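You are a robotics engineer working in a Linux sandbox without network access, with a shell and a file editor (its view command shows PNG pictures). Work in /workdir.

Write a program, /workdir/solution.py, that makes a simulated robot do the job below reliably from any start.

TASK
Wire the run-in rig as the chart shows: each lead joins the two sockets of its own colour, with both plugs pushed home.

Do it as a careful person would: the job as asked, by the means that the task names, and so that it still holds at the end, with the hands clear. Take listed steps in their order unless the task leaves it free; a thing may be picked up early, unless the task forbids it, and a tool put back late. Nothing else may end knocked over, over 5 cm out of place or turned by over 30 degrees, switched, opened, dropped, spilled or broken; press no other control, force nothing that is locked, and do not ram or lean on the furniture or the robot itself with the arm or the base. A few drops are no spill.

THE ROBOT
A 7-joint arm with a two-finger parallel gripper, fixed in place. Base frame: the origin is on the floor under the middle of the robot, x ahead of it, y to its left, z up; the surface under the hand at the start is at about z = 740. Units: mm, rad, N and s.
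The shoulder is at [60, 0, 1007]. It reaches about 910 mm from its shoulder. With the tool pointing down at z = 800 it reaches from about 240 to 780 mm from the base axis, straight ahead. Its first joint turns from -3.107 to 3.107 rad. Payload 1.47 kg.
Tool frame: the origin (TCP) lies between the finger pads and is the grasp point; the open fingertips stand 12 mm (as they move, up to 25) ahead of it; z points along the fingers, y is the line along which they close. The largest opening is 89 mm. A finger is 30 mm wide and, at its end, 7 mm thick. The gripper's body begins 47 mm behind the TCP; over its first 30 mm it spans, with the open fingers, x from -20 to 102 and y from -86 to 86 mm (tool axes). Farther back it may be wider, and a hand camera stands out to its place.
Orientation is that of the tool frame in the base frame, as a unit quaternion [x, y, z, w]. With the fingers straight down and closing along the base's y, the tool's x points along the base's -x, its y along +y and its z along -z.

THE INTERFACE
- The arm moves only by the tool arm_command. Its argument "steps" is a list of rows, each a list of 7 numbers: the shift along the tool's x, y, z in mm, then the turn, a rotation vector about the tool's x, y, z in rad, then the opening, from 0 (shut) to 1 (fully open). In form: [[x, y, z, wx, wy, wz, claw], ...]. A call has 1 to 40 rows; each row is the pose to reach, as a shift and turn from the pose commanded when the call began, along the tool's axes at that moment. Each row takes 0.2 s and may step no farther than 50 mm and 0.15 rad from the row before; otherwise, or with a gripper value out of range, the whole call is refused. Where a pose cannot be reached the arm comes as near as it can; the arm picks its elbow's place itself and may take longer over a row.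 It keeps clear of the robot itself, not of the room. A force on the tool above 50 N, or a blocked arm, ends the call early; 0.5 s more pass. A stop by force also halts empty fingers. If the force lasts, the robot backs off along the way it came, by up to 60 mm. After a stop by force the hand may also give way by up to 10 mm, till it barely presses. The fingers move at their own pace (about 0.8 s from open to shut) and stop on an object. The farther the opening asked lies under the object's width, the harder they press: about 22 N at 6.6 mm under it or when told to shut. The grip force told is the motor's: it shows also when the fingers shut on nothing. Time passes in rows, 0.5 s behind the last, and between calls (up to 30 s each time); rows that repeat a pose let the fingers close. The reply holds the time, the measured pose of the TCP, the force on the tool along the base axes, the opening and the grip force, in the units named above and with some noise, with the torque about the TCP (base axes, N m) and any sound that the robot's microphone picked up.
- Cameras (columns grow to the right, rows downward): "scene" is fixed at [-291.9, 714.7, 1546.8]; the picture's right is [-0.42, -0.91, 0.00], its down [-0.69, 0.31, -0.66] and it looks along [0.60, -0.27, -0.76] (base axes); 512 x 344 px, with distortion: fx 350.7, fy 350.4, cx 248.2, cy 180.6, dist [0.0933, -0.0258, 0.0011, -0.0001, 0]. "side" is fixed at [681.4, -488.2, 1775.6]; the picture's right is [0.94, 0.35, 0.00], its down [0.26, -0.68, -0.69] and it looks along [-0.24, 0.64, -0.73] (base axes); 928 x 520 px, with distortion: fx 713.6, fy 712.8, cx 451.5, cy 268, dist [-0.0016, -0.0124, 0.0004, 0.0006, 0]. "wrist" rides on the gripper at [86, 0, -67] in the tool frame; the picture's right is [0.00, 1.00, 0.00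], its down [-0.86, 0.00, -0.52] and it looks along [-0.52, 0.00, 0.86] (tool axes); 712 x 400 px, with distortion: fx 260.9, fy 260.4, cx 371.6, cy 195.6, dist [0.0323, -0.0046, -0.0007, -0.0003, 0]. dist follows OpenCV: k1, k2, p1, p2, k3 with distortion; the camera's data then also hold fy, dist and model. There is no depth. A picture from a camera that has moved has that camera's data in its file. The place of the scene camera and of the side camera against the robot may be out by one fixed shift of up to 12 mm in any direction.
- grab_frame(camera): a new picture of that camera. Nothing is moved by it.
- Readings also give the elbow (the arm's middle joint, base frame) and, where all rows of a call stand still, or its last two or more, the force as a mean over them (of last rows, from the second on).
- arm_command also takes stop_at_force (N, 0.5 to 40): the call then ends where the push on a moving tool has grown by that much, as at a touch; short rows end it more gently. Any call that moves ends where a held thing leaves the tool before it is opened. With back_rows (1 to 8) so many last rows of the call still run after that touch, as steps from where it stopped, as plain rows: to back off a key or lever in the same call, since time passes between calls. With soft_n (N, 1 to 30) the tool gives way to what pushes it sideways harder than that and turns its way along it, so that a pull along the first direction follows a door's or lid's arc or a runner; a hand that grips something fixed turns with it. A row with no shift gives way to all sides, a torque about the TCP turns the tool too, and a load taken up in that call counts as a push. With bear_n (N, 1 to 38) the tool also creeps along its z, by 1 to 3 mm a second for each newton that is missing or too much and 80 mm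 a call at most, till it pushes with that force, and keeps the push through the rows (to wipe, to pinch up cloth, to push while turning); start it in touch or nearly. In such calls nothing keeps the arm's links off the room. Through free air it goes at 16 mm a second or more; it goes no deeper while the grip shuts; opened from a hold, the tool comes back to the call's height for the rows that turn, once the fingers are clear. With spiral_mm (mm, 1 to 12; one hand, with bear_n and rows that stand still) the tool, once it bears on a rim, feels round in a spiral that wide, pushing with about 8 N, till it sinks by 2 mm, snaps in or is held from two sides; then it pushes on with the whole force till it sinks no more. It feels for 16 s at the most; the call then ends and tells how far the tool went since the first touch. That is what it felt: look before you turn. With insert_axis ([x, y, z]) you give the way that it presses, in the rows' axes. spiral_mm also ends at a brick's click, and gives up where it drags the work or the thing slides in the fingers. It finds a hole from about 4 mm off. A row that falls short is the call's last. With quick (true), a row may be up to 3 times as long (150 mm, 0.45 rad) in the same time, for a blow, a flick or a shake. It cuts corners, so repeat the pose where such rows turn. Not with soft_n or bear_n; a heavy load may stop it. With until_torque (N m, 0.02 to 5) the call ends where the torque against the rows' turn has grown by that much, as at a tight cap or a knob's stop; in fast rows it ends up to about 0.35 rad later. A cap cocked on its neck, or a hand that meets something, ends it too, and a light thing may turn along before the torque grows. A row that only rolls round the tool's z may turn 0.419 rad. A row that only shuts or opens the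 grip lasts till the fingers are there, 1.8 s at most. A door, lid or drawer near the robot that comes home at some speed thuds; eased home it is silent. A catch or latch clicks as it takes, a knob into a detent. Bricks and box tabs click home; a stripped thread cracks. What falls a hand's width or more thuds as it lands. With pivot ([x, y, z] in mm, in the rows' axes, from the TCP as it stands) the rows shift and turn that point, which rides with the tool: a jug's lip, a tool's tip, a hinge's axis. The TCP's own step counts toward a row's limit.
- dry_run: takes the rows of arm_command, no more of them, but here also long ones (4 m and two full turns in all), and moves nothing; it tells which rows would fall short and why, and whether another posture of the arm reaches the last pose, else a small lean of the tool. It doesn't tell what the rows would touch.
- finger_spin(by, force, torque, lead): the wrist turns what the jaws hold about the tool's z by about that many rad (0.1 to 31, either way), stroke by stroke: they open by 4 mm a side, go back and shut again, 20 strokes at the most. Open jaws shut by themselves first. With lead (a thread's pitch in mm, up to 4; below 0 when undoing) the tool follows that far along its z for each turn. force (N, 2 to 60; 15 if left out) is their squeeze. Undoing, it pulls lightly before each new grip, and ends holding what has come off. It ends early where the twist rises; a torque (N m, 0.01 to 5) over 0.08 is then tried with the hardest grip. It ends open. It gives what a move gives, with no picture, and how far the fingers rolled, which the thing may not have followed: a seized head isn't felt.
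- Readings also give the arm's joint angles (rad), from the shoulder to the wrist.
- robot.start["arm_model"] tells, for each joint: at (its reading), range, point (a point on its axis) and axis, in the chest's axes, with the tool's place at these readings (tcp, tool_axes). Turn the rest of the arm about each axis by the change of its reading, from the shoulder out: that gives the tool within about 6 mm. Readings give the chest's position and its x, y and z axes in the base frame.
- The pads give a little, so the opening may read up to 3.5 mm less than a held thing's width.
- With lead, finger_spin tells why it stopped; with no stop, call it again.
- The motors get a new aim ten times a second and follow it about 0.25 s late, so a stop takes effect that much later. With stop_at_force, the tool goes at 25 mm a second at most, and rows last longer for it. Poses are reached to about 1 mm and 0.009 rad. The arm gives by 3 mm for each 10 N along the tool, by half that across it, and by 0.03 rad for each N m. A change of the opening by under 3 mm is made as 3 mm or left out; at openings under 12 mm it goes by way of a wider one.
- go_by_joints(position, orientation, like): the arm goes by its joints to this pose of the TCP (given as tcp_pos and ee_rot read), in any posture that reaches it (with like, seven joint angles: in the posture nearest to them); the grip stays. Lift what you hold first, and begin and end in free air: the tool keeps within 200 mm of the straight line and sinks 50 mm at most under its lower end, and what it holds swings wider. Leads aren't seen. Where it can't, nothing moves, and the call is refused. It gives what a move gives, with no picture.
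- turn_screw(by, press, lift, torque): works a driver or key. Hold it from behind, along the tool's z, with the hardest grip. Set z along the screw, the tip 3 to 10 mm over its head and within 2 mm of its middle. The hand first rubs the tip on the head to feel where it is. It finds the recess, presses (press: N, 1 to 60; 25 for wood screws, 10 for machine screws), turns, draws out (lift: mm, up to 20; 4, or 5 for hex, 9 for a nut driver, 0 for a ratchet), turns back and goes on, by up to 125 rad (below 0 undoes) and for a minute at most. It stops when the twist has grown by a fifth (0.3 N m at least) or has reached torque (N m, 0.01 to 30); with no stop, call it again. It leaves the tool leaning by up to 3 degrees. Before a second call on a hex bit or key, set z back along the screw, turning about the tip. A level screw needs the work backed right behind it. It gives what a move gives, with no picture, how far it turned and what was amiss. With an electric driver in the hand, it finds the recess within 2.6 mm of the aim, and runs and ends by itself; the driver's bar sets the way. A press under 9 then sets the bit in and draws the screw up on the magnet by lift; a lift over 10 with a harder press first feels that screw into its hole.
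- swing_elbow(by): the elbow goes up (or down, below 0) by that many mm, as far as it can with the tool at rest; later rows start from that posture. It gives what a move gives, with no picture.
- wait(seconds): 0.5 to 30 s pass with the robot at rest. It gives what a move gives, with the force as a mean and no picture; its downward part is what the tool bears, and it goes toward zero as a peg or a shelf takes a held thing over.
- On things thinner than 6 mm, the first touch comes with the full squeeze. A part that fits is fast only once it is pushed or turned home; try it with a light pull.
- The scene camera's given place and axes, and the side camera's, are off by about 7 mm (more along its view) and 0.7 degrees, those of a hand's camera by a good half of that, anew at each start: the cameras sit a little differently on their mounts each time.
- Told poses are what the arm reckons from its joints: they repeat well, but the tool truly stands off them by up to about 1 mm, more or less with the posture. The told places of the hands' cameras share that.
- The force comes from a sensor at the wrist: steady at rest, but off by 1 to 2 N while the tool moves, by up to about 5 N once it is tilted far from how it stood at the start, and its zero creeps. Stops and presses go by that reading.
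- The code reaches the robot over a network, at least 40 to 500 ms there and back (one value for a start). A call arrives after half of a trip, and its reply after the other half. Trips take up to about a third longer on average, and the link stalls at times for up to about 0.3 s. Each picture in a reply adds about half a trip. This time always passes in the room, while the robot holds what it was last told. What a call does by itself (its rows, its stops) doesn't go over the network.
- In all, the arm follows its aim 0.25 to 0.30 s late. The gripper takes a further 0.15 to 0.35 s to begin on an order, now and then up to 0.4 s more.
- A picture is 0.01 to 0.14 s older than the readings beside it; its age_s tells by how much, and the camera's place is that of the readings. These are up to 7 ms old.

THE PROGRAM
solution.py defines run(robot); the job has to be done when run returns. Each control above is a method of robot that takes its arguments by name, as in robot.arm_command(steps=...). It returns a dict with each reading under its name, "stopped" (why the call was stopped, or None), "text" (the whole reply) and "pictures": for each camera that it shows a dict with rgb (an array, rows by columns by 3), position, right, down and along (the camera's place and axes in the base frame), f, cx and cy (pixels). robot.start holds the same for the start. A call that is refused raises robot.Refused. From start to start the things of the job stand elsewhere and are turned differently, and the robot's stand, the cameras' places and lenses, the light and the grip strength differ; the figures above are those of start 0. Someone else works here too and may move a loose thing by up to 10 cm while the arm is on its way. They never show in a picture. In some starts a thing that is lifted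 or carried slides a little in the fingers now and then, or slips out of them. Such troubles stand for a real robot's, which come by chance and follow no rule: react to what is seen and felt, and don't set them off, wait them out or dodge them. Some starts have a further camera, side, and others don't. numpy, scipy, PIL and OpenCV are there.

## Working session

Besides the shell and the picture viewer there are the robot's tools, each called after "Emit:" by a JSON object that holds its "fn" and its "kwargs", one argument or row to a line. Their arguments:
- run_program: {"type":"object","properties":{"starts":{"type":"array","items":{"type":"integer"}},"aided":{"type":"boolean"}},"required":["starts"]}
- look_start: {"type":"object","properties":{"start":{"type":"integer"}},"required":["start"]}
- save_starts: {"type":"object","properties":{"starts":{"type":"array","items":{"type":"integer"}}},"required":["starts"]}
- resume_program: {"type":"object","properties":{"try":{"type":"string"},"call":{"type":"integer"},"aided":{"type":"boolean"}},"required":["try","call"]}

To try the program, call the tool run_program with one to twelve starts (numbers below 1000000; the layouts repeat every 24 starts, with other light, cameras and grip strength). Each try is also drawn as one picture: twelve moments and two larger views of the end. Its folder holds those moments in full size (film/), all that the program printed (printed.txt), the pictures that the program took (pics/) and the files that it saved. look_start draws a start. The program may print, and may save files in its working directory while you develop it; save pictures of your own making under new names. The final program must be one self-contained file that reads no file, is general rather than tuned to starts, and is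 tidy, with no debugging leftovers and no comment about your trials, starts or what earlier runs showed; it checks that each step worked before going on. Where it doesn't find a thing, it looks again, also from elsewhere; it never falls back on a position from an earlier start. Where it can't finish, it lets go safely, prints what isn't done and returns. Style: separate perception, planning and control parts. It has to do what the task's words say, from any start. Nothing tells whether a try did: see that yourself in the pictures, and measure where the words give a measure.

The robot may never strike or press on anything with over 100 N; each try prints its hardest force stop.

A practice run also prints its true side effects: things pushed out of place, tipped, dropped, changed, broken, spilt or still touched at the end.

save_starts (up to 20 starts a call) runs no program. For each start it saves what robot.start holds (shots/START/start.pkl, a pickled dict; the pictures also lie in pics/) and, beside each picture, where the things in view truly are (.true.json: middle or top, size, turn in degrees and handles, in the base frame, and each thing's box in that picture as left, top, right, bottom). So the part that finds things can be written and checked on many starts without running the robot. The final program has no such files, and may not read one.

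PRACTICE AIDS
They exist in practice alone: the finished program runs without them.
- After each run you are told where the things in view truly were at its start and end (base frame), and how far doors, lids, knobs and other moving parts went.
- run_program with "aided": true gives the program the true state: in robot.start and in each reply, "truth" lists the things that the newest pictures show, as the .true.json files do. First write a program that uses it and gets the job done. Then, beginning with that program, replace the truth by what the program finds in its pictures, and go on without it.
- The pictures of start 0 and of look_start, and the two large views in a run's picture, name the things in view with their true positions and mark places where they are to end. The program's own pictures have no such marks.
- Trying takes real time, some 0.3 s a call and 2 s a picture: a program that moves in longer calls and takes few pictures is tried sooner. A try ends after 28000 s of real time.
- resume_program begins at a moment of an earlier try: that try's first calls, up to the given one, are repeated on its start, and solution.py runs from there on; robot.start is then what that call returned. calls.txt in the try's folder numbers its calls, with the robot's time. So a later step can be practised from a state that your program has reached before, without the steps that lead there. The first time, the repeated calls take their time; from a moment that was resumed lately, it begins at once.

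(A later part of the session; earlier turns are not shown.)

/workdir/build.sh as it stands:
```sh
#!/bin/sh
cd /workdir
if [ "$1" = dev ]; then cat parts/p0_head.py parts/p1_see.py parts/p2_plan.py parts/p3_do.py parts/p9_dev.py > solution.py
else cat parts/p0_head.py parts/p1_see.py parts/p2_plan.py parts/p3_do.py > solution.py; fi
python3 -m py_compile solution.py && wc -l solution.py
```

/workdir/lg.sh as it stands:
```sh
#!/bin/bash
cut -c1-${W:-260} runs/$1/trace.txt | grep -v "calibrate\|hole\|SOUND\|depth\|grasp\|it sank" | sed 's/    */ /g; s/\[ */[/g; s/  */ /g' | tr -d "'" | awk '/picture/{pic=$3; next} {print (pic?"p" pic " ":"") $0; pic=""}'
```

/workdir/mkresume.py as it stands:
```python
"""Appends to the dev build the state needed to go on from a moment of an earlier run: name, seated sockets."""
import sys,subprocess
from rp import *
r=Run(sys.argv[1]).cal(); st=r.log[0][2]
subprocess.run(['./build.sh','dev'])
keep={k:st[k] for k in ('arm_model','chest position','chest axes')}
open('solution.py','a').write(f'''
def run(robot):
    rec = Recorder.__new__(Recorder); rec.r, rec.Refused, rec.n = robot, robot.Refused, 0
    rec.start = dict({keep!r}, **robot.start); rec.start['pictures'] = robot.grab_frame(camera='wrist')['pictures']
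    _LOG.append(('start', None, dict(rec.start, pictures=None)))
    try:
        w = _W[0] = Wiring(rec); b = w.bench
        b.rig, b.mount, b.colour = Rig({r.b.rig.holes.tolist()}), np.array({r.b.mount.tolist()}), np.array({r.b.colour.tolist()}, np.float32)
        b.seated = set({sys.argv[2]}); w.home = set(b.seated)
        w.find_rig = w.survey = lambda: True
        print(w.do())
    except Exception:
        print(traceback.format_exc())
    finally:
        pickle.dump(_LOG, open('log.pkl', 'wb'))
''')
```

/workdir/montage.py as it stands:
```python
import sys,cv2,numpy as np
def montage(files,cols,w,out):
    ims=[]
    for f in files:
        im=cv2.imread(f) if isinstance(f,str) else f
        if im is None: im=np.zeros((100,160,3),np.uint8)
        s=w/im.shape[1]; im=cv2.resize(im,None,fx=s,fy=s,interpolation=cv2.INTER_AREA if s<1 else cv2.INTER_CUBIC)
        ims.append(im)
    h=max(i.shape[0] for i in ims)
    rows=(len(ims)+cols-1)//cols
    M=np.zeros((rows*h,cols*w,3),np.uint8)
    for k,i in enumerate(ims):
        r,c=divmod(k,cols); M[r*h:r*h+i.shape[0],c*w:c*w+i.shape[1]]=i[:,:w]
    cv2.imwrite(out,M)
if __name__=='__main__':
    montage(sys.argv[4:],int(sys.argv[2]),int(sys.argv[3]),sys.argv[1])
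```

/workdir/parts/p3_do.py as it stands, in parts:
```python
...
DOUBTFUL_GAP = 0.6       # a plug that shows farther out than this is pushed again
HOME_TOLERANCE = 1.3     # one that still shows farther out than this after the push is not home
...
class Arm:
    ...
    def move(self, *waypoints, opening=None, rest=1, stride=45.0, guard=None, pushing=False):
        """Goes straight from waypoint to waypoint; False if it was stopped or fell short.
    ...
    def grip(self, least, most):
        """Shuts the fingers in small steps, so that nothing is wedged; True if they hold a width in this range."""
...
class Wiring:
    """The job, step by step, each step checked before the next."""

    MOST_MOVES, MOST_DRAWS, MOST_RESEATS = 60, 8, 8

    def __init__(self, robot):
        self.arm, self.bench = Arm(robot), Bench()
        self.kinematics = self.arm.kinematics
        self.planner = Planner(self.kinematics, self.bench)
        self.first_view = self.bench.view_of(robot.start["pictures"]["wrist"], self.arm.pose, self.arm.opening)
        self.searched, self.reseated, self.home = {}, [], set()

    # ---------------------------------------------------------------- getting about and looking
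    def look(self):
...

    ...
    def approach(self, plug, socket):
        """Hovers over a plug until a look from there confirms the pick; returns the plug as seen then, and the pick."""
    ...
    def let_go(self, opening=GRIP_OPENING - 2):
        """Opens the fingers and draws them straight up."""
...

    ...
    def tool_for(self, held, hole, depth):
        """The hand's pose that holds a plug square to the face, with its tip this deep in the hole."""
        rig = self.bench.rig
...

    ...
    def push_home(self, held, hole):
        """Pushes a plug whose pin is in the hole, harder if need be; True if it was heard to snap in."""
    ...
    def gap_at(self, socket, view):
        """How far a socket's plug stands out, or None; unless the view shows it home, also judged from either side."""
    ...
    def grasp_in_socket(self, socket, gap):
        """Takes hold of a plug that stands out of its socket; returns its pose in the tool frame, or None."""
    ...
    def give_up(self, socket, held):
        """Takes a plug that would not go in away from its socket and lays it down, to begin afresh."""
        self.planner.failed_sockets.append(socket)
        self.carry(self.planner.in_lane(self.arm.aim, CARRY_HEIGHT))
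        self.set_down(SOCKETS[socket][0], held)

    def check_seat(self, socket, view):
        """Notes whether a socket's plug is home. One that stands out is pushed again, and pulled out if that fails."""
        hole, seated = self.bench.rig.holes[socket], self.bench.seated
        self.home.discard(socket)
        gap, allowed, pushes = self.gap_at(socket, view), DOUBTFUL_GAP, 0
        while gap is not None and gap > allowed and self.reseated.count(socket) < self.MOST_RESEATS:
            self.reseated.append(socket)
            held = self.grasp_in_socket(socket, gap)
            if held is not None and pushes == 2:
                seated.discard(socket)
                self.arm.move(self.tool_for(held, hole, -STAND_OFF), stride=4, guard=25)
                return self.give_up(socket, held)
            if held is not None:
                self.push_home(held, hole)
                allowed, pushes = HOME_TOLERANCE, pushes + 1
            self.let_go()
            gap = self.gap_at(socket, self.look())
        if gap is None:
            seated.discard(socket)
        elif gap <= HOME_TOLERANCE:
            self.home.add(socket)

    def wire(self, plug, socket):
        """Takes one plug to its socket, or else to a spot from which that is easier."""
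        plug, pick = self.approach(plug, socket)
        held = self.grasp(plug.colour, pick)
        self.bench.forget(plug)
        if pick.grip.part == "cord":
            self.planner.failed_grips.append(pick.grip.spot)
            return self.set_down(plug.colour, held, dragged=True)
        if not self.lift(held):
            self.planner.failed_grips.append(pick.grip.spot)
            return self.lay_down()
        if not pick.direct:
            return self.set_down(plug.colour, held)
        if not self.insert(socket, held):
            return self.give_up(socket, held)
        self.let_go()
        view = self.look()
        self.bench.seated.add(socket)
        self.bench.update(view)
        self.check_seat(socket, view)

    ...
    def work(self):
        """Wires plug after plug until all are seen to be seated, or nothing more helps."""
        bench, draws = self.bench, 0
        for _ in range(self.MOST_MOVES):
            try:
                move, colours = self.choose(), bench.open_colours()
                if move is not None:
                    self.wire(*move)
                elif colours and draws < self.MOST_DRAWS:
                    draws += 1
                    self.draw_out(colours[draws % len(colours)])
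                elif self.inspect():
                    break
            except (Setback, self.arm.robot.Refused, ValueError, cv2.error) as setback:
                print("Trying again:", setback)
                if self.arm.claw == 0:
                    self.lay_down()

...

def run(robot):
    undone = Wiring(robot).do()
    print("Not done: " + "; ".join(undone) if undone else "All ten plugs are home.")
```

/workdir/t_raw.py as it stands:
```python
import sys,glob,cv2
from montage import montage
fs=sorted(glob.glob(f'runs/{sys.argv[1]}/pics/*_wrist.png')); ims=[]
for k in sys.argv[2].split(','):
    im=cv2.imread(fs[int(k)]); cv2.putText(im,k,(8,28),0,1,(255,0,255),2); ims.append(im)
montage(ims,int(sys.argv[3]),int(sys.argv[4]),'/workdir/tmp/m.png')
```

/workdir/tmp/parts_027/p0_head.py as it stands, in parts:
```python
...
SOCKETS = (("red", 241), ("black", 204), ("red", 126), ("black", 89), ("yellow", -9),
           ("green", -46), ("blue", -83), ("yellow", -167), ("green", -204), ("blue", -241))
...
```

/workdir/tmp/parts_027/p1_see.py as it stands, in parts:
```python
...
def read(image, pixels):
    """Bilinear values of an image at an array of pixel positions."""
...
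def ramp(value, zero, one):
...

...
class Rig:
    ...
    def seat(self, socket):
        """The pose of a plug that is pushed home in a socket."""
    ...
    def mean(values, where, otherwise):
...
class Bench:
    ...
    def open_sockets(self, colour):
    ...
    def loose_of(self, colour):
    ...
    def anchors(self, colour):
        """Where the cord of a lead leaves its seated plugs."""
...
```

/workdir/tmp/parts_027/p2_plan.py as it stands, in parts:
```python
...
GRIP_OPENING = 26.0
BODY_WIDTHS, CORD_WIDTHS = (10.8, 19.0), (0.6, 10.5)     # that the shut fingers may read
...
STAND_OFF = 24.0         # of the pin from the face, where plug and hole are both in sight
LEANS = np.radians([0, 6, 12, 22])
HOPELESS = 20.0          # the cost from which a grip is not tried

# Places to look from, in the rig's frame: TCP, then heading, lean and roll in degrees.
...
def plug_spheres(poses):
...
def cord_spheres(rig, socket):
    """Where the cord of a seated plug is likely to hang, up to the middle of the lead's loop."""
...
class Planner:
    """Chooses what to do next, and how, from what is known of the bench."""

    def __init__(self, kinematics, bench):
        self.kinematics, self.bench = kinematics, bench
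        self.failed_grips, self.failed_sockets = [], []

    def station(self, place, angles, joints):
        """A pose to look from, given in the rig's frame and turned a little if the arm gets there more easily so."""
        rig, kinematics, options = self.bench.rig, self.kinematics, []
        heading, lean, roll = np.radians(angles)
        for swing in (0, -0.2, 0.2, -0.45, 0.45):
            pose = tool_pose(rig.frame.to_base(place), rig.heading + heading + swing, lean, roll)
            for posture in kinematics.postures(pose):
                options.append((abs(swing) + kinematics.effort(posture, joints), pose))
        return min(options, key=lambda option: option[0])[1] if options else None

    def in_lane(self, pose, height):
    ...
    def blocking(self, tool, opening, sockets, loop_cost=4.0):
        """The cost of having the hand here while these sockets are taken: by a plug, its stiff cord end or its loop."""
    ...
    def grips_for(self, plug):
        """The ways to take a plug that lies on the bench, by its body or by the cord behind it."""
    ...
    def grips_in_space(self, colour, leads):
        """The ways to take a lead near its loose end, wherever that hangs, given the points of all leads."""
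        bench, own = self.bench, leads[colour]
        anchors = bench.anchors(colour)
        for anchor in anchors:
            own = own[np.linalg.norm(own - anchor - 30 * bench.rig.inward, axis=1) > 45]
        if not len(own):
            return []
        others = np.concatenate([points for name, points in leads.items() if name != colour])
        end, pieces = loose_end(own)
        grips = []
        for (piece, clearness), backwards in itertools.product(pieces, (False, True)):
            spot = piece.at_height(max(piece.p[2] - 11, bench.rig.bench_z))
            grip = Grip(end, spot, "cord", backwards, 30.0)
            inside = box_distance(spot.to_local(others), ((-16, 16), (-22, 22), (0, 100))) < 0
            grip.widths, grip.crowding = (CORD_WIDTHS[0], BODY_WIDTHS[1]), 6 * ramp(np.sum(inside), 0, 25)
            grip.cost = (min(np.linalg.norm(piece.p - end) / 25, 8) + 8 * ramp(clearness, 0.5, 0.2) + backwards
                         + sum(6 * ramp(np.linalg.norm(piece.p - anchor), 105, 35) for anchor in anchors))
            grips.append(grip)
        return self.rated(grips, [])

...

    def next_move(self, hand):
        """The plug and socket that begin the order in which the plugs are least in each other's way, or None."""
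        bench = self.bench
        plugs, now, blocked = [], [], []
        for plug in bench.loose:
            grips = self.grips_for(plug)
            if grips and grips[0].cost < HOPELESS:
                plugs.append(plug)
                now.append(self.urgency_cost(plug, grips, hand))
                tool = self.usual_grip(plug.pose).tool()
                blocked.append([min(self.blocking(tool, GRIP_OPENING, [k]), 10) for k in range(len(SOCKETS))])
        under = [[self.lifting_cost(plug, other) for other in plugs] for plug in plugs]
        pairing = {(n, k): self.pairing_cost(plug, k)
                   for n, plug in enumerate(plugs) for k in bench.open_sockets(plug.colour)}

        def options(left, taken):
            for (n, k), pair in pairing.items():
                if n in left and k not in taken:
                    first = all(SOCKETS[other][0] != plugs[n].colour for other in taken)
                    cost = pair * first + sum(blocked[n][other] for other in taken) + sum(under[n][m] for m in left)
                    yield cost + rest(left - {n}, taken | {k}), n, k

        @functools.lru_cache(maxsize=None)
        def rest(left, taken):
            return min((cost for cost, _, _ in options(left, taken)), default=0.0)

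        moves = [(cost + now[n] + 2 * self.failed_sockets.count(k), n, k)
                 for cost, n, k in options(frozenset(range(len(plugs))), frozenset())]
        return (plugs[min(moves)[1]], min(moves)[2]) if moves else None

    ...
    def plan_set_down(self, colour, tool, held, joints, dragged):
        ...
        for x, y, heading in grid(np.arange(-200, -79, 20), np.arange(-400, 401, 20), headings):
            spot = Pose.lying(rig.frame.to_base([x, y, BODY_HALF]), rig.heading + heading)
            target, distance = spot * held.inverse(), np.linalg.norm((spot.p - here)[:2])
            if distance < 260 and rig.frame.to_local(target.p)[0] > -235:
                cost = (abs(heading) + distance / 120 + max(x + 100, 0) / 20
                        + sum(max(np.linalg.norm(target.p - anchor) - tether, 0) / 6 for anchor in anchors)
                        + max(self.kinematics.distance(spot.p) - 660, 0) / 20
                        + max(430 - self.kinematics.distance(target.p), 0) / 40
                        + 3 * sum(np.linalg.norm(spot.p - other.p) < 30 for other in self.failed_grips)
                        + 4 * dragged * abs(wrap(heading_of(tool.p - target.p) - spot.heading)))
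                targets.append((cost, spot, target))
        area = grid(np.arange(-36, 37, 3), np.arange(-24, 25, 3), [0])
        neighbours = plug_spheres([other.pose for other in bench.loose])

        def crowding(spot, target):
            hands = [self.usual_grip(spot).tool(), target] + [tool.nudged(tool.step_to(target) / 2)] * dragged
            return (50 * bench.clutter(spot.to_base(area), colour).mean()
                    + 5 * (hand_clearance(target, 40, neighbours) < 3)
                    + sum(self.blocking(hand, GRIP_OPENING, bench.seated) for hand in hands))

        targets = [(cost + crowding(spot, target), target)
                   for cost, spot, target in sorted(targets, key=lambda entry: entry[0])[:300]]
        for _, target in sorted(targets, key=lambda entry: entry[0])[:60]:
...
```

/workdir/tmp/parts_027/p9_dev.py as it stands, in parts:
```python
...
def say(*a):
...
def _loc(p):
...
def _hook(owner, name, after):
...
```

View /workdir/tmp/m.png

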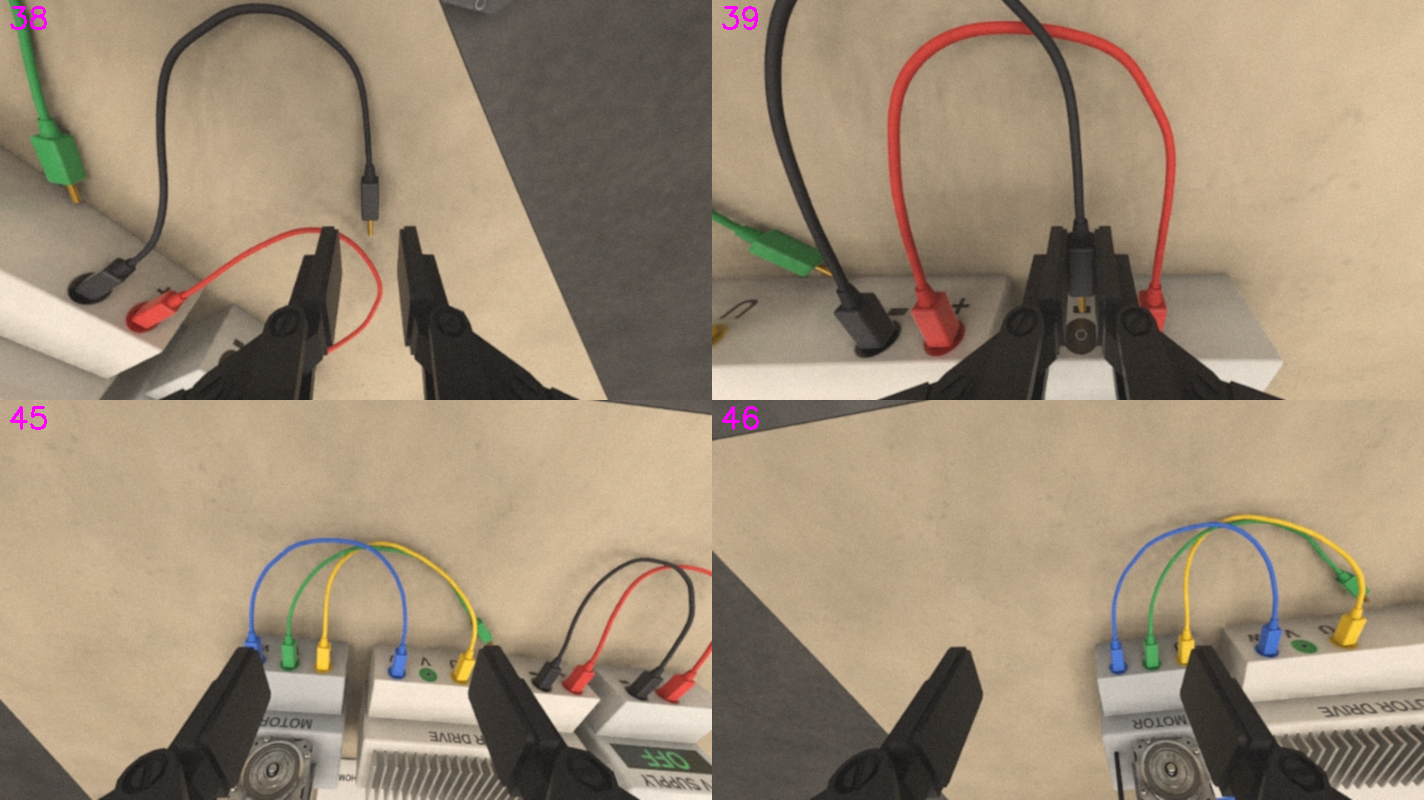

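```bash
cd /workdir; cp -r parts tmp/parts_028; python3 - <<'EOF'
import re
p=open('parts/p2_plan.py').read()
def sub(s,a,b):
    assert s.count(a)==1,(s.count(a),a)
    return s.replace(a,b)
p=sub(p,'''HOPELESS = 20.0          # the cost from which a grip is not tried
''','''CROWDED = 13.0           # the cost from which room is made for a grip
HOPELESS = 20.0          # the cost from which a grip is not tried
''')
p=sub(p,'''    """Chooses what to do next, and how, from what is known of the bench."""

    def __init__(self, kinematics, bench):
        self.kinematics, self.bench = kinematics, bench
        self.failed_grips, self.failed_sockets = [], []
''','''    """Chooses what to do next, and how, from what is known of the bench.

    favoured is the colour of a lead for which room was made; it is wired before the others.
    """

    def __init__(self, kinematics, bench):
        self.kinematics, self.bench = kinematics, bench
        self.failed_grips, self.failed_sockets, self.favoured = [], [], None
''')
p=sub(p,'''    def next_move(self, hand):
''','''    def due_plugs(self):
        return self.bench.loose_of(self.favoured) if self.bench.open_sockets(self.favoured) else self.bench.loose

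    def in_the_way(self, plug):
        """The socket of another colour whose plug or cord hangs closest over a loose plug and its cord, or None."""
        rig, places = self.bench.rig, np.array([plug.pose.p] + [pose.p for pose in plug.cord[:6:2]])

        def distance(socket):
            course = np.r_[plug_spheres([rig.seat(socket)]), cord_spheres(rig, socket)]
            return cKDTree(course[:, :2]).query(places[:, :2])[0].mean()

        return min((k for k in self.bench.seated if SOCKETS[k][0] != plug.colour and distance(k) < 55),
                   key=distance, default=None)

    def next_move(self, hand):
''')
p=sub(p,'''        for plug in bench.loose:
            grips = self.grips_for(plug)
''','''        for plug in self.due_plugs():
            grips = self.grips_for(plug)
''')
p=sub(p,'''        anchors = bench.anchors(colour)
        tether =''','''        anchors, first = bench.anchors(colour), None if colour == self.favoured else self.favoured
        tether =''')
p=sub(p,'''                        + 3 * sum(np.linalg.norm(spot.p - other.p) < 30 for other in self.failed_grips)
''','''                        + 3 * sum(np.linalg.norm(spot.p - other.p) < 30 for other in self.failed_grips)
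                        + sum(6 * ramp(np.linalg.norm(spot.p - plug.pose.p), 170, 60) for plug in bench.loose_of(first))
''')
p=sub(p,'''        neighbours = plug_spheres([other.pose for other in bench.loose])
''','''        neighbours = plug_spheres([other.pose for other in bench.loose])
        taken = bench.seated.union(bench.open_sockets(first))
''')
p=sub(p,'''sum(self.blocking(hand, GRIP_OPENING, bench.seated) for hand in hands))''','''sum(self.blocking(hand, GRIP_OPENING, taken) for hand in hands))''')
open('parts/p2_plan.py','w').write(p)

p=open('parts/p3_do.py').read()
p=sub(p,'''    MOST_MOVES, MOST_DRAWS, MOST_RESEATS = 60, 8, 8
''','''    MOST_MOVES, MOST_DRAWS, MOST_RESEATS, MOST_CLEARINGS = 60, 8, 8, 5
''')
p=sub(p,'''        self.searched, self.reseated, self.home = {}, [], set()
''','''        self.searched, self.reseated, self.home, self.clearings = {}, [], set(), 0
''')
p=sub(p,'''        """Takes a plug that would not go in away from its socket and lays it down, to begin afresh."""
''','''        """Takes the held plug away from its socket and lays it down, to begin afresh."""
''')
a=p.index('    def check_seat(self, socket, view):'); b=p.index('    def wire(self, plug, socket):')
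p=p[:a]+'''    def note_empty(self, socket):
        self.bench.seated.discard(socket)
        self.home.discard(socket)
        self.searched = {}

    def unplug(self, socket, held):
        """Draws the held plug out of its socket and lays it down; False if it did not come with the hand."""
        drawn = self.arm.move(self.tool_for(held, self.bench.rig.holes[socket], -STAND_OFF), stride=4, guard=30)
        if not drawn or self.arm.opening < BODY_WIDTHS[0]:
            return False
        self.note_empty(socket)
        self.give_up(socket, held)
        return True

    def check_seat(self, socket, view):
        """Notes whether a socket's plug is home. One that stands out is pushed again, and pulled out if that fails."""
        self.home.discard(socket)
        gap, allowed, pushes = self.gap_at(socket, view), DOUBTFUL_GAP, 0
        while gap is not None and gap > allowed and self.reseated.count(socket) < self.MOST_RESEATS:
            self.reseated.append(socket)
            held = self.grasp_in_socket(socket, gap)
            if held is not None:
                if pushes != 2:
                    self.push_home(held, self.bench.rig.holes[socket])
                elif self.unplug(socket, held):
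                    return
                allowed, pushes = HOME_TOLERANCE, pushes + 1
            self.let_go()
            gap = self.gap_at(socket, self.look())
        if gap is None:
            self.note_empty(socket)
        elif gap <= HOME_TOLERANCE:
            self.home.add(socket)

    def make_room(self, plug):
        """Unplugs a lead that hangs over a loose plug and lays its end aside; False if there is none to unplug."""
        bench, planner = self.bench, self.planner
        socket = planner.in_the_way(plug)
        if socket is None or self.clearings == self.MOST_CLEARINGS:
            return False
        self.clearings += 1
        planner.favoured = plug.colour
        held = self.grasp_in_socket(socket, 0.0)
        if held is not None and self.unplug(socket, held):
            bench.loose = [other for other in bench.loose if other.colour != plug.colour]
            bench.phantoms, bench.under_loops, planner.failed_grips = [], [], []
        else:
            self.let_go()
            self.check_seat(socket, self.look())
        return True

'''+p[b:]
p=sub(p,'''        plug, pick = self.approach(plug, socket)
''','''        plug, pick = self.approach(plug, socket)
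        if pick.grip.cost > CROWDED and self.make_room(plug):
            return
''')
p=sub(p,'''        bench, draws = self.bench, 0
''','''        bench, planner, draws = self.bench, self.planner, 0
''')
p=sub(p,'''                    self.wire(*move)
                elif colours''','''                    self.wire(*move)
                elif any(self.make_room(plug) for plug in planner.due_plugs()):
                    continue
                elif planner.favoured in colours:
                    planner.favoured = None
                elif colours''')
open('parts/p3_do.py','w').write(p)
p=open('parts/p9_dev.py').read()
p=sub(p,'''def run(robot):
''','''_hook(Planner, 'in_the_way', lambda r, pl, plug: say('IN THE WAY', plug.colour, _loc(plug.pose), r))
_hook(Wiring, 'unplug', lambda r, w, k, held: say('UNPLUGGED', k, r))
def run(robot):
''')
open('parts/p9_dev.py','w').write(p)
EOF
awk 'length>120{print FILENAME": "FNR}' parts/p[0-3]*.py; python3 mkresume.py 028_start277 "[0,1,2,3,4,6,7,8,9]"; grep "picture 3[789]" runs/028_start277/trace.txt; python3 t_calls.py 028_start277 252 262 | cut -c1-220; sed -n 250,264p runs/028_start277/calls.txt | cut -c1-150
```

```text
1879 solution.py
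 569.3    picture 37 call 247
 586.3    picture 38 call 257
 602.7    picture 39 call 263
252 arm 578.9 [262. 576. 807.] h45 l3 F [-1. -1. -1.] 13 6 [0. 0. 0.] g None J [0.5, 1.0, 1.1, 1.5, -0.9, 1.3, -2.2] stopped in row 6: it sank and bears again, or is held from t 
253 arm 580.9 [266. 581. 806.] h45 l2 F [-10. -17.   4.] 13 7 [-15.  -0.   0.] g 30 J [0.5, 1.1, 1.1, 1.5, -0.9, 1.2, -2.2]  
254 arm 581.9 [266. 581. 806.] h45 l1 F [-1. -0. -1.] 13 2 [8. 0. 1.] g None J [0.5, 1.0, 1.1, 1.5, -0.9, 1.2, -2.2]  
255 arm 583.7 [267. 581. 806.] h45 l1 F [ 0.  0. -0.] 24 4 [0. 0. 0.] g None J [0.5, 1.0, 1.1, 1.5, -0.9, 1.2, -2.2]  
256 arm 586.3 [266. 582. 854.] h45 l1 F [-0.  0. -0.] 24 2 [  1.   0. -49.] g 8 J [0.5, 1.0, 1.1, 1.4, -0.9, 1.3, -2.2]  
258 arm 592.3 [266. 582. 954.] h45 l1 F [-0.  0. -0.] 24 3 [   2.    0. -100.] g 8 J [0.5, 0.9, 1.2, 1.3, -0.8, 1.5, -2.3]  
259 arm 594.0 [214. 530. 954.] h45 l1 F [ 0.  1. -0.] 27 3 [74.  0.  1.] g None J [0.3, 0.7, 1.4, 1.6, -0.7, 1.4, -2.2]  
260 go_ 600.2 [374. 368. 955.] h75 l0 F [-0.  0. -1.] 27 1 [0 0 0] g None J [1.1, 0.1, -0.2, 2.0, 0.0, 1.1, 2.7]  
261 arm 601.3 [386. 380. 955.] h75 l0 F [-0.  0. -1.] 27 2 [-14.  -8.   0.] g None J [1.1, 0.1, -0.2, 1.9, 0.0, 1.1, 2.7]  
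250 574.6 s arm_command
251 575.4 s arm_command
252 578.9 s arm_command
253 580.9 s arm_command
254 581.9 s arm_command
255 583.7 s arm_command
256 586.3 s arm_command
257 586.4 s grab_frame
258 592.3 s arm_command
259 594.0 s arm_command
260 600.2 s go_by_joints
261 601.3 s arm_command
262 602.7 s arm_command
263 602.8 s grab_frame
264 606.6 s arm_command
```

Emit:
{"fn": "resume_program", "kwargs": {
  "try": "028_start277",
  "call": 257,
  "aided": true
}}

```text
start 277: the program ran to its end; ended at 802 s after 98 calls; force stops 0; side effects: none; picture: runs/029_start277/film.png
truly, at the start (base frame, mm): red lead middle [92.0, 448.0, 743.0]; red plug middle [98.0, 560.0, 746.0], turned -35.0 degrees; red plug middle [194.0, 494.0, 746.0], turned -35.0 degrees; black lead middle [196.0, 315.0, 742.0]; black plug middle [188.0, 427.0, 746.0], turned -27.0 degrees; black plug middle [291.0, 373.0, 747.0], turned -27.0 degrees; yellow lead middle [244.0, 443.0, 744.0]; yellow plug middle [259.0, 557.0, 746.0], turned -42.0 degrees; yellow plug middle [345.0, 479.0, 746.0], turned -42.0 degrees; green lead middle [313.0, 365.0, 743.0]; green plug middle [386.0, 450.0, 746.0], turned -72.0 degrees; green plug middle [422.0, 339.0, 746.0], turned -72.0 degrees; blue lead middle [543.0, 115.0, 743.0]; blue plug middle [568.0, 223.0, 746.0], turned -44.0 degrees; blue plug middle [652.0, 143.0, 746.0], turned -44.0 degrees
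truly, at the end (base frame, mm): red lead middle [220.0, 507.0, 771.0]; red plug middle [246.0, 614.0, 786.0], turned -45.0 degrees; red plug middle [327.0, 532.0, 786.0], turned -45.0 degrees; black lead middle [246.0, 480.0, 773.0]; black plug middle [272.0, 588.0, 786.0], turned -45.0 degrees; black plug middle [354.0, 506.0, 786.0], turned -45.0 degrees; yellow lead middle [422.0, 313.0, 768.0]; yellow plug middle [423.0, 437.0, 786.0], turned -45.0 degrees; yellow plug middle [535.0, 325.0, 786.0], turned -45.0 degrees; green lead middle [440.0, 293.0, 771.0]; green plug middle [449.0, 411.0, 786.0], turned -45.0 degrees; green plug middle [561.0, 299.0, 786.0], turned -45.0 degrees; blue lead middle [467.0, 265.0, 775.0]; blue plug middle [475.0, 385.0, 786.0], turned -45.0 degrees; blue plug middle [587.0, 273.0, 786.0], turned -45.0 degrees
[]
```

```bash
cd /workdir; W=200 ./lg.sh 029_start277; ls runs/029_start277/pics | grep wrist.png | wc -l; grep -n "SOUND" runs/029_start277/trace.txt
```

```text
 599.6 by joints [1.093, -0.056, -0.454, 2.136, -0.033, 1.056, -2.99]
p1  601.6 loose *gre [-25. 21.1 6.6] h42 0.81 ; kept 0
 601.6 search green True
 601.6 MOVE (green, [-25. 21.1 6.6] h42, 0.81, 5) []
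 601.6 pick (cord, set 90, 26.0, 0.8, lean 0, STAGE, , 7.0 13.8 14.3, [-0. 2.4])
 612.6 by joints [1.025, 0.061, -0.192, 2.007, 0.007, 1.075, 2.431]
p2  615.0 loose *gre [-26.1 21.4 6.6] h43 0.68 ; kept 0
 615.0 pick (cord, set 90, 26.0, 0.8, lean 0, STAGE, , 7.0 13.8 13.8, [-0. 2.4])
 615.0 IN THE WAY green [-26.1 21.4 6.6] h43 4
 636.0 shut 13.3 True force 26.8
 641.5 set down [-180. -60. 6.5] h0
p3  658.8 loose *yel [-176.1 -57.1 6.7] h25 0.98 ; kept 1
 658.8 UNPLUGGED 4 True
 669.1 by joints [0.588, -0.049, 0.04, 2.135, 0.007, 1.059, 2.859]
p4  671.3 loose *gre [-27.3 18.2 6.5] h45 0.73 ; kept 1
 671.3 search green True
 671.3 MOVE (green, [-27.3 18.2 6.5] h45, 0.73, 5) [yel>gre]
 671.3 pick (body, set 15, 26.0, 1.5, lean 12, direct, , 0.0 1.9 2.0, [0.2 2.3])
p5  677.8 loose *gre [-27.5 18.7 6.6] h46 0.98 ; kept 1
 677.8 pick (body, set 15, 26.0, 5.3, lean 12, direct, , 4.3 6.3 6.3, [0.2 2.3])
 690.8 shut 13.3 True force 27.2
p6  699.9 pin [-0.6 0. 0.4] pitch 0.8
p7  711.7 loose ; kept 1
 711.7 gap 5 -0.3
 711.7 MOVE (yellow, [-176.1 -57.1 6.7] h25, 0.98, 4) []
 711.7 pick (body, set 8, 26.0, 1.5, lean 0, direct, , 0.0 0.0 0.1, [-0. 2.7])
p8  720.5 loose *yel [-176. -57. 6.9] h27 0.98 ; kept 0
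 720.5 pick (body, set 8, 26.0, 1.5, lean 0, direct, , 0.0 0.0 0.1, [-0. 2.7])
 733.5 shut 13.3 True force 27.2
p9  744.8 pin [-0.1 0. -0.5] pitch -0.6
p10  757.0 loose ; kept 0
 757.0 gap 4 0.0
 757.0 MOVE None []
p11  765.4 gap 8 -0.4
 765.4 gap 9 -0.7
 765.4 gap 7 0.1
p12  773.1 gap 4 -0.4
 773.1 gap 5 -0.2
 773.1 gap 6 -0.8
p13  780.8 gap 2 -0.2
 780.8 gap 3 -0.1
 793.8 by joints [1.29, 0.314, 0.031, 1.674, -0.01, 1.157, -2.601]
p14  796.2 gap 0 0.3
 796.2 gap 1 -0.3
16
13: 639.0    SOUND pop
33: 706.6    SOUND snap
49: 751.5    SOUND snap
```

View /workdir/runs/029_start277/film.png

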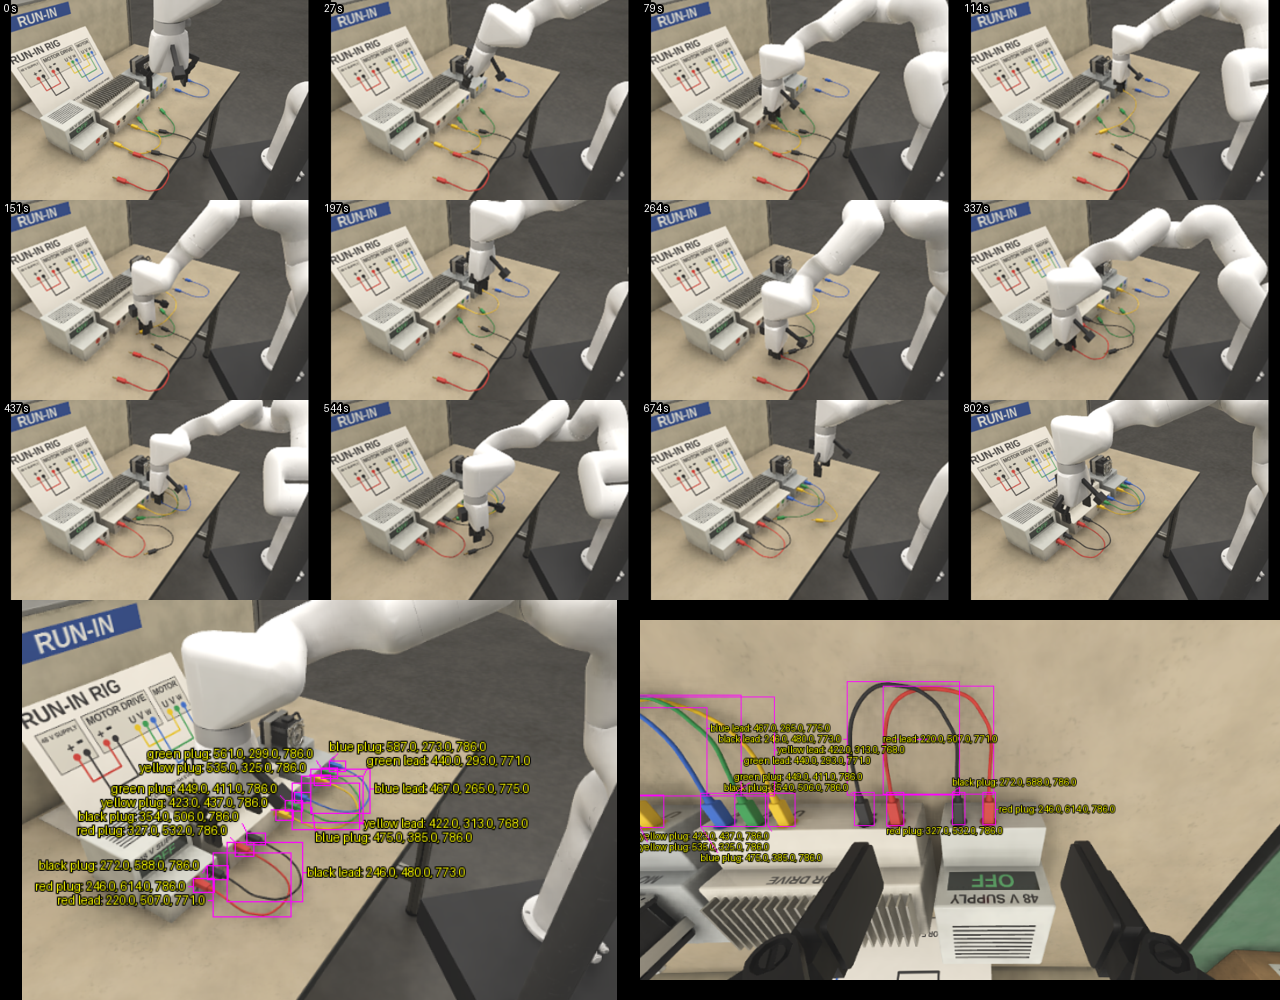

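```bash
cd /workdir; for r in 026_start224 027_start224 026_start217; do echo == $r; W=170 ./lg.sh $r | grep "MOVE\|SETB\|set down\|STOP\|gap\|pick (cord" | awk '{t=($1 ~ /^p/)?$2:$1} t>480' | head -36; done
```

```text
== 026_start224
 540.2 gap 0 0.5
 540.2 MOVE (yellow, [-104. -47.1 7.5] h12, 0.99, 7) [gre>yel]
 598.8 gap 7 0.2
 598.8 MOVE (yellow, [-136.6 64.3 6.9] h17, 0.74, 4) [gre>yel]
 661.8 gap 4 0.2
 661.8 MOVE None []
 672.3 MOVE None []
 679.0 MOVE None []
 686.6 MOVE None []
 704.5 MOVE None []
 712.4 MOVE (green, [-102.1 -7. 6.7] h66, 0.89, 5) []
 712.4 pick (cord, set 50, 26.0, 0.8, lean 0, STAGE, , 9.1 15.1 15.1, [0. 2.])
 720.5 pick (cord, set 129, 21.0, 0.8, lean 0, STAGE, , 2.8 10.8 11.3, [0. 1.7])
 731.3 pick (cord, set 129, 21.0, 0.8, lean 0, STAGE, , 4.4 12.4 12.4, [0. 1.6])
 748.1 set down [-160. -20. 6.5] h65
 758.4 STOP call 291 force [3.0, 1.9, -0.3] 3.3
 779.3 MOVE (green, [-92.6 -45.8 6.4] h47, 0.98, 5) []
 825.5 gap 5 0.1
 825.5 MOVE None []
p51  834.6 gap 8 0.3
 834.6 gap 9 0.0
 834.6 gap 7 0.2
p52  843.6 gap 4 0.2
 843.6 gap 5 -0.4
 843.6 gap 6 -0.1
p53  852.7 gap 2 0.0
 852.7 gap 3 0.1
p54  862.0 gap 0 0.6
p55  903.8 gap 0 0.3
 903.8 gap 1 0.5
== 027_start224
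 507.6 set down [-100. 300. 6.5] h30
 525.2 MOVE (red, [-99.9 299.7 6.7] h39, 0.99, 0) []
 585.0 gap 0 0.4
 585.0 MOVE (yellow, [-103.9 -47.1 7.4] h12, 0.99, 7) []
 634.2 STOP call 242 force [-1.1, 3.8, -3.0] 14.1
 635.3 set down [-160. -60. 6.5] h0
 642.4 STOP call 244 force [0.8, 5.3, -4.1] 13.6
 647.2 STOP call 246 force [-2.8, 1.2, 0.5] 13.6
 651.9 MOVE (yellow, [-134.8 65.1 6.9] h32, 0.99, 4) []
 703.9 gap 4 0.0
 703.9 MOVE (yellow, [-78.3 -54.7 7.2] h26, 0.97, 7) []
 703.9 pick (cord, set 50, 26.0, 0.8, lean 0, STAGE, , 5.7 11.7 11.7, [0. 2.6])
 713.7 pick (cord, set 111, 26.0, 0.8, lean 0, STAGE, , 0.0 7.6 8.6, [0. -2.])
 731.1 pick (cord, set 111, 26.0, 0.8, lean 0, STAGE, , 0.0 7.6 7.6, [0. -1.9])
 748.1 set down [-180. -100. 6.5] h-65
 759.3 STOP call 289 force [1.9, 2.0, -0.5] 3.5
 768.4 MOVE (yellow, [-97.2 -81.8 6.6] h-24, 0.98, 7) []
 790.8 STOP call 302 stopped in row 1: the held thing left the tool; the commanded pose is now the measured one [-0.2, 0.8, 2.3] 15.2
 796.9 SETBACK missed a yellow plug
 796.9 MOVE (yellow, [-93.6 -79.3 6.5] h-24, 0.94, 7) []
 796.9 pick (cord, set 70, 26.0, 0.8, lean 0, STAGE, , 0.8 7.2 7.2, [0. -2.8])
 807.1 pick (cord, set 70, 26.0, 0.8, lean 0, STAGE, , 0.8 7.2 7.2, [0. -2.8])
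 823.2 set down [-180. -0. 6.5] h-65
 845.4 MOVE (yellow, [-182.3 -5.8 6.6] h-79, 0.98, 7) []
 899.8 gap 7 -0.1
 899.8 MOVE None []
p51  909.4 gap 8 -0.1
 909.4 gap 9 -0.2
 909.4 gap 7 0.0
p52  918.4 gap 4 2.3
p54  935.1 gap 4 2.1
 935.1 gap 4 2.5
p55  966.1 gap 4 0.0
 966.1 gap 5 0.5
 966.1 gap 6 -0.5
p56  975.0 gap 2 0.0
== 026_start217
 512.9 gap 2 -0.1
 512.9 MOVE (black, [-105.8 246.6 6.9] h11, 0.71, 1) []
 562.8 gap 1 0.5
 562.8 MOVE (red, [-197.2 289.2 6.9] h45, 0.69, 0) []
 608.8 set down [-160. 260. 6.5] h30
 626.9 MOVE (red, [-158.9 261.6 6.8] h52, 0.99, 0) []
 684.3 gap 0 0.2
 684.3 MOVE (green, [-98.2 -87.4 6.5] h36, 0.98, 5) []
 727.9 STOP call 298 force [0.0, -0.8, -0.2] 13.2
 730.9 STOP call 300 force [1.1, 1.2, -0.3] 13.2
 736.4 STOP call 303 force [-0.7, -1.8, -3.2] 24.0
 739.8 gap 5 10.4
 742.3 STOP call 307 force [-1.5, -2.0, -6.6] 29.2
p46  759.9 gap 5 9.6
 759.9 gap 5 9.7
 780.2 STOP call 326 force [-0.4, 1.0, 1.8] 12.7
p47  788.7 gap 5 0.6
 788.7 MOVE None []
p48  797.2 gap 8 -0.2
 797.2 gap 9 0.0
 797.2 gap 7 -0.1
p49  805.1 gap 4 -0.1
 805.1 gap 5 0.3
 805.1 gap 6 -0.1
p50  812.7 gap 2 -0.4
 812.7 gap 3 0.5
p51  828.4 gap 0 -0.2
 828.4 gap 1 -0.1
```

```bash
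cd /workdir; grep "picture" runs/026_start224/trace.txt | awk '$1>655 && $1<675'; python3 mkresume.py 026_start224 "[0,1,2,3,4,6,7,8,9]"; W=170 ./lg.sh 026_start224 | grep "gap" | head -12
```

```text
 661.8    picture 38 call 250
 672.3    picture 39 call 254
1879 solution.py
 132.4 gap 9 0.5
 184.8 gap 8 -0.2
 234.0 gap 6 0.3
 292.1 gap 3 0.4
 355.7 gap 1 0.5
 410.3 gap 2 0.4
 540.2 gap 0 0.5
 598.8 gap 7 0.2
 661.8 gap 4 0.2
 825.5 gap 5 0.1
p51  834.6 gap 8 0.3
 834.6 gap 9 0.0
```

Emit:
{"fn": "resume_program", "kwargs": {
  "try": "026_start224",
  "call": 250,
  "aided": true
}}

```text
start 224: the program ran to its end; ended at 889 s after 103 calls; force stops 0; side effects: none; picture: runs/030_start224/film.png
truly, at the start (base frame, mm): red lead middle [89.0, 590.0, 743.0]; red plug middle [126.0, 695.0, 746.0], turned -50.0 degrees; red plug middle [200.0, 606.0, 746.0], turned -50.0 degrees; black lead middle [211.0, 431.0, 743.0]; black plug middle [254.0, 535.0, 746.0], turned -53.0 degrees; black plug middle [323.0, 442.0, 746.0], turned -53.0 degrees; yellow lead middle [355.0, 291.0, 743.0]; yellow plug middle [354.0, 402.0, 746.0], turned -28.0 degrees; yellow plug middle [456.0, 346.0, 746.0], turned -33.0 degrees; green lead middle [383.0, 275.0, 744.0]; green plug middle [400.0, 385.0, 746.0], turned -39.0 degrees; green plug middle [489.0, 311.0, 746.0], turned -41.0 degrees; blue lead middle [564.0, 173.0, 743.0]; blue plug middle [552.0, 284.0, 746.0], turned -25.0 degrees; blue plug middle [657.0, 235.0, 746.0], turned -25.0 degrees
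truly, at the end (base frame, mm): red lead middle [290.0, 507.0, 772.0]; red plug middle [316.0, 614.0, 786.0], turned -45.0 degrees; red plug middle [398.0, 533.0, 786.0], turned -45.0 degrees; black lead middle [317.0, 481.0, 770.0]; black plug middle [343.0, 588.0, 786.0], turned -45.0 degrees; black plug middle [424.0, 506.0, 786.0], turned -45.0 degrees; yellow lead middle [486.0, 317.0, 771.0]; yellow plug middle [493.0, 437.0, 786.0], turned -45.0 degrees; yellow plug middle [605.0, 326.0, 786.0], turned -45.0 degrees; green lead middle [509.0, 294.0, 773.0]; green plug middle [520.0, 411.0, 786.0], turned -45.0 degrees; green plug middle [631.0, 299.0, 786.0], turned -45.0 degrees; blue lead middle [538.0, 265.0, 770.0]; blue plug middle [546.0, 385.0, 786.0], turned -45.0 degrees; blue plug middle [657.0, 273.0, 786.0], turned -45.0 degrees
[]
```

```bash
cd /workdir; W=200 ./lg.sh 030_start224 | head -50; grep "picture" runs/027_start224/trace.txt | awk '$1>695 && $1<715'; python3 mkresume.py 027_start224 "[0,1,2,3,4,5,6,8,9]"; W=170 ./lg.sh 027_start224 | grep "gap" | head -12
```

```text
p1  671.4 loose *gre [-101.1 -6.7 6.5] h64 0.72 ; kept 0
 671.4 search green True
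 671.4 MOVE (green, [-101.1 -6.7 6.5] h64, 0.72, 5) []
 671.4 pick (cord, set 129, 21.0, 0.8, lean 0, STAGE, , 4.5 12.5 12.5, [0. 1.7])
p2  680.2 loose *gre [-101.9 -6.2 6.5] h64 0.61 ; kept 0
 680.2 pick (cord, set 129, 21.0, 0.8, lean 0, STAGE, , 4.4 12.4 12.4, [0. 1.7])
 695.9 shut 3.3 True force 23.8
 695.9 set down [-160. -20. 6.5] h65
 703.3 STOP call 17 force [3.9, 2.5, -0.4] 3.3
p3  713.8 loose ; kept 0
p4  724.6 loose *gre [-94.8 -44.9 6.5] h46 0.98 ; kept 0
 724.6 search green True
 724.6 MOVE (green, [-94.8 -44.9 6.5] h46, 0.98, 5) []
 724.6 pick (body, set 8, 21.0, 5.3, lean 0, direct, , 2.2 2.6 2.7, [0. 2.3])
p5  732.0 loose *gre [-95.1 -44.3 6.5] h46 0.99 ; kept 0
 732.0 pick (body, set 8, 26.0, 5.3, lean 0, direct, , 4.1 4.1 4.2, [0. 2.3])
 746.6 shut 12.8 True force 15.1
p6  754.4 pin [0.4 -0. -1.6] pitch -2.4
 765.4 SPIRAL
p7  773.8 loose ; kept 0
 773.8 gap 5 0.1
 773.8 MOVE None []
p8  783.3 gap 8 0.0
 783.3 gap 9 0.2
 783.3 gap 7 0.2
p9  792.1 gap 4 0.4
 792.1 gap 5 -0.1
 792.1 gap 6 0.0
p10  801.2 gap 2 0.1
 801.2 gap 3 0.3
p11  810.2 gap 0 1.2
 824.7 by joints [0.993, 0.431, 0.297, 1.524, -0.133, 1.21, -2.618]
 839.2 shut 13.2 True force 24.6
p12  850.8 gap 0 0.3
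 850.8 gap 1 0.6
 870.1 shut 12.8 True force 15.5
p13  881.6 gap 1 0.7
 703.9    picture 40 call 270
 713.7    picture 41 call 274
1879 solution.py
 130.5 gap 9 0.4
 182.0 gap 8 0.2
 240.0 gap 5 0.3
 290.1 gap 6 0.1
 346.8 gap 3 0.5
 407.1 gap 1 0.1
 460.7 gap 2 0.0
 585.0 gap 0 0.4
 703.9 gap 4 0.0
 899.8 gap 7 -0.1
p51  909.4 gap 8 -0.1
 909.4 gap 9 -0.2
```

```bash
cd /workdir; echo "CROWDED = 6.9" >> solution.py
```

```text
(no output)
```

Emit:
{"fn": "resume_program", "kwargs": {
  "try": "027_start224",
  "call": 270,
  "aided": true
}}

```text
start 224: the program ran to its end; ended at 981 s after 111 calls; force stops 0; side effects: none; picture: runs/031_start224/film.png
truly, at the start (base frame, mm): red lead middle [89.0, 590.0, 743.0]; red plug middle [126.0, 695.0, 746.0], turned -50.0 degrees; red plug middle [200.0, 606.0, 746.0], turned -50.0 degrees; black lead middle [211.0, 431.0, 743.0]; black plug middle [254.0, 535.0, 746.0], turned -53.0 degrees; black plug middle [323.0, 442.0, 746.0], turned -53.0 degrees; yellow lead middle [355.0, 291.0, 743.0]; yellow plug middle [354.0, 402.0, 746.0], turned -28.0 degrees; yellow plug middle [456.0, 346.0, 746.0], turned -33.0 degrees; green lead middle [383.0, 275.0, 744.0]; green plug middle [400.0, 385.0, 746.0], turned -39.0 degrees; green plug middle [489.0, 311.0, 746.0], turned -41.0 degrees; blue lead middle [564.0, 173.0, 743.0]; blue plug middle [552.0, 284.0, 746.0], turned -25.0 degrees; blue plug middle [657.0, 235.0, 746.0], turned -25.0 degrees
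truly, at the end (base frame, mm): red lead middle [290.0, 507.0, 772.0]; red plug middle [316.0, 614.0, 786.0], turned -45.0 degrees; red plug middle [398.0, 533.0, 786.0], turned -45.0 degrees; black lead middle [317.0, 481.0, 770.0]; black plug middle [343.0, 588.0, 786.0], turned -45.0 degrees; black plug middle [424.0, 506.0, 786.0], turned -45.0 degrees; yellow lead middle [485.0, 318.0, 771.0]; yellow plug middle [493.0, 437.0, 786.0], turned -45.0 degrees; yellow plug middle [605.0, 325.0, 786.0], turned -45.0 degrees; green lead middle [523.0, 301.0, 782.0]; green plug middle [520.0, 411.0, 786.0], turned -45.0 degrees; green plug middle [631.0, 299.0, 786.0], turned -45.0 degrees; blue lead middle [538.0, 266.0, 769.0]; blue plug middle [546.0, 385.0, 786.0], turned -45.0 degrees; blue plug middle [657.0, 273.0, 786.0], turned -45.0 degrees
[]
```

```bash
cd /workdir; W=200 ./lg.sh 031_start224 | head -60; python3 t_raw.py 031_start224 2,3,4,5,6,7 3 520
```

```text
p1  713.3 loose *yel [-78.2 -54.9 6.6] h27 0.98 ; kept 0
 713.3 search yellow True
 713.3 MOVE (yellow, [-78.2 -54.9 6.6] h27, 0.98, 7) []
 713.3 pick (cord, set 111, 26.0, 0.8, lean 0, STAGE, , 0.0 7.6 8.1, [0. -1.9])
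 725.8 by joints [0.888, -0.052, -0.204, 2.135, -0.007, 1.058, -1.943]
p2  728.8 loose *yel [-78.8 -54.4 7.1] h27 0.98 ; kept 0
 728.8 pick (cord, set 111, 26.0, 0.8, lean 0, STAGE, , 0.0 7.6 7.6, [0. -1.9])
 728.8 IN THE WAY yellow [-78.8 -54.4 7.1] h27 5
 752.8 shut 14.3 True force 18.5
 758.8 set down [-200. -180. 6.5] h0
 773.5 STOP call 23 force [0.3, 0.4, -0.3] 13.2
p3  780.0 loose *yel [-78.1 -55.1 6.5] h27 0.99 | *gre [-198. -173.6 6.6] h41 0.98 ; kept 0
 780.0 UNPLUGGED 5 True
p4  789.5 loose *yel [-78.4 -55.1 6.6] h27 0.98 | *gre [-198.5 -173.6 6.6] h41 0.98 ; kept 0
 789.5 search yellow True
 789.5 MOVE (yellow, [-78.4 -55.1 6.6] h27, 0.98, 7) []
 789.5 pick (body, set 8, 26.0, 1.5, lean 0, direct, , 6.1 6.1 6.6, [0. 2.6])
 802.4 by joints [0.902, 0.23, -0.227, 1.798, 0.058, 1.121, 2.55]
p5  805.3 loose *yel [-78.2 -54.6 6.9] h27 0.96 ; kept 1
 805.3 pick (body, set 8, 26.0, 1.5, lean 0, direct, , 6.1 6.1 6.1, [0. 2.6])
 820.4 shut 13.2 True force 15.4
p6  831.5 pin [0.6 0. 0.6] pitch 0.5
p7  845.4 loose ; kept 1
 845.4 gap 7 0.0
 845.4 MOVE (green, [-198.5 -173.6 6.6] h41, 0.98, 5) []
 845.4 pick (body, set 8, 26.0, 1.5, lean 0, direct, , 0.0 0.0 0.0, [0. 2.])
p8  855.3 loose *gre [-197.7 -173. 6.6] h41 0.98 ; kept 0
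 855.3 pick (body, set 8, 26.0, 1.5, lean 0, direct, , 0.0 0.0 0.0, [0. 2.])
 869.2 shut 12.8 True force 15.3
p9  883.5 pin [-0.2 -0. 0.1] pitch 0.2
p10  897.6 loose ; kept 0
 897.6 gap 5 -0.2
 897.6 MOVE None []
p11  907.0 gap 8 -0.4
 907.0 gap 9 0.1
 907.0 gap 7 0.3
p12  915.7 gap 4 0.0
 915.7 gap 5 -0.1
 915.7 gap 6 -0.1
p13  925.0 gap 2 0.0
 925.0 gap 3 0.3
p14  934.1 gap 0 0.7
 948.2 by joints [0.991, 0.429, 0.297, 1.525, -0.134, 1.208, -2.615]
 962.8 shut 13.2 True force 16.0
p15  974.3 gap 0 0.3
 974.3 gap 1 0.5
```

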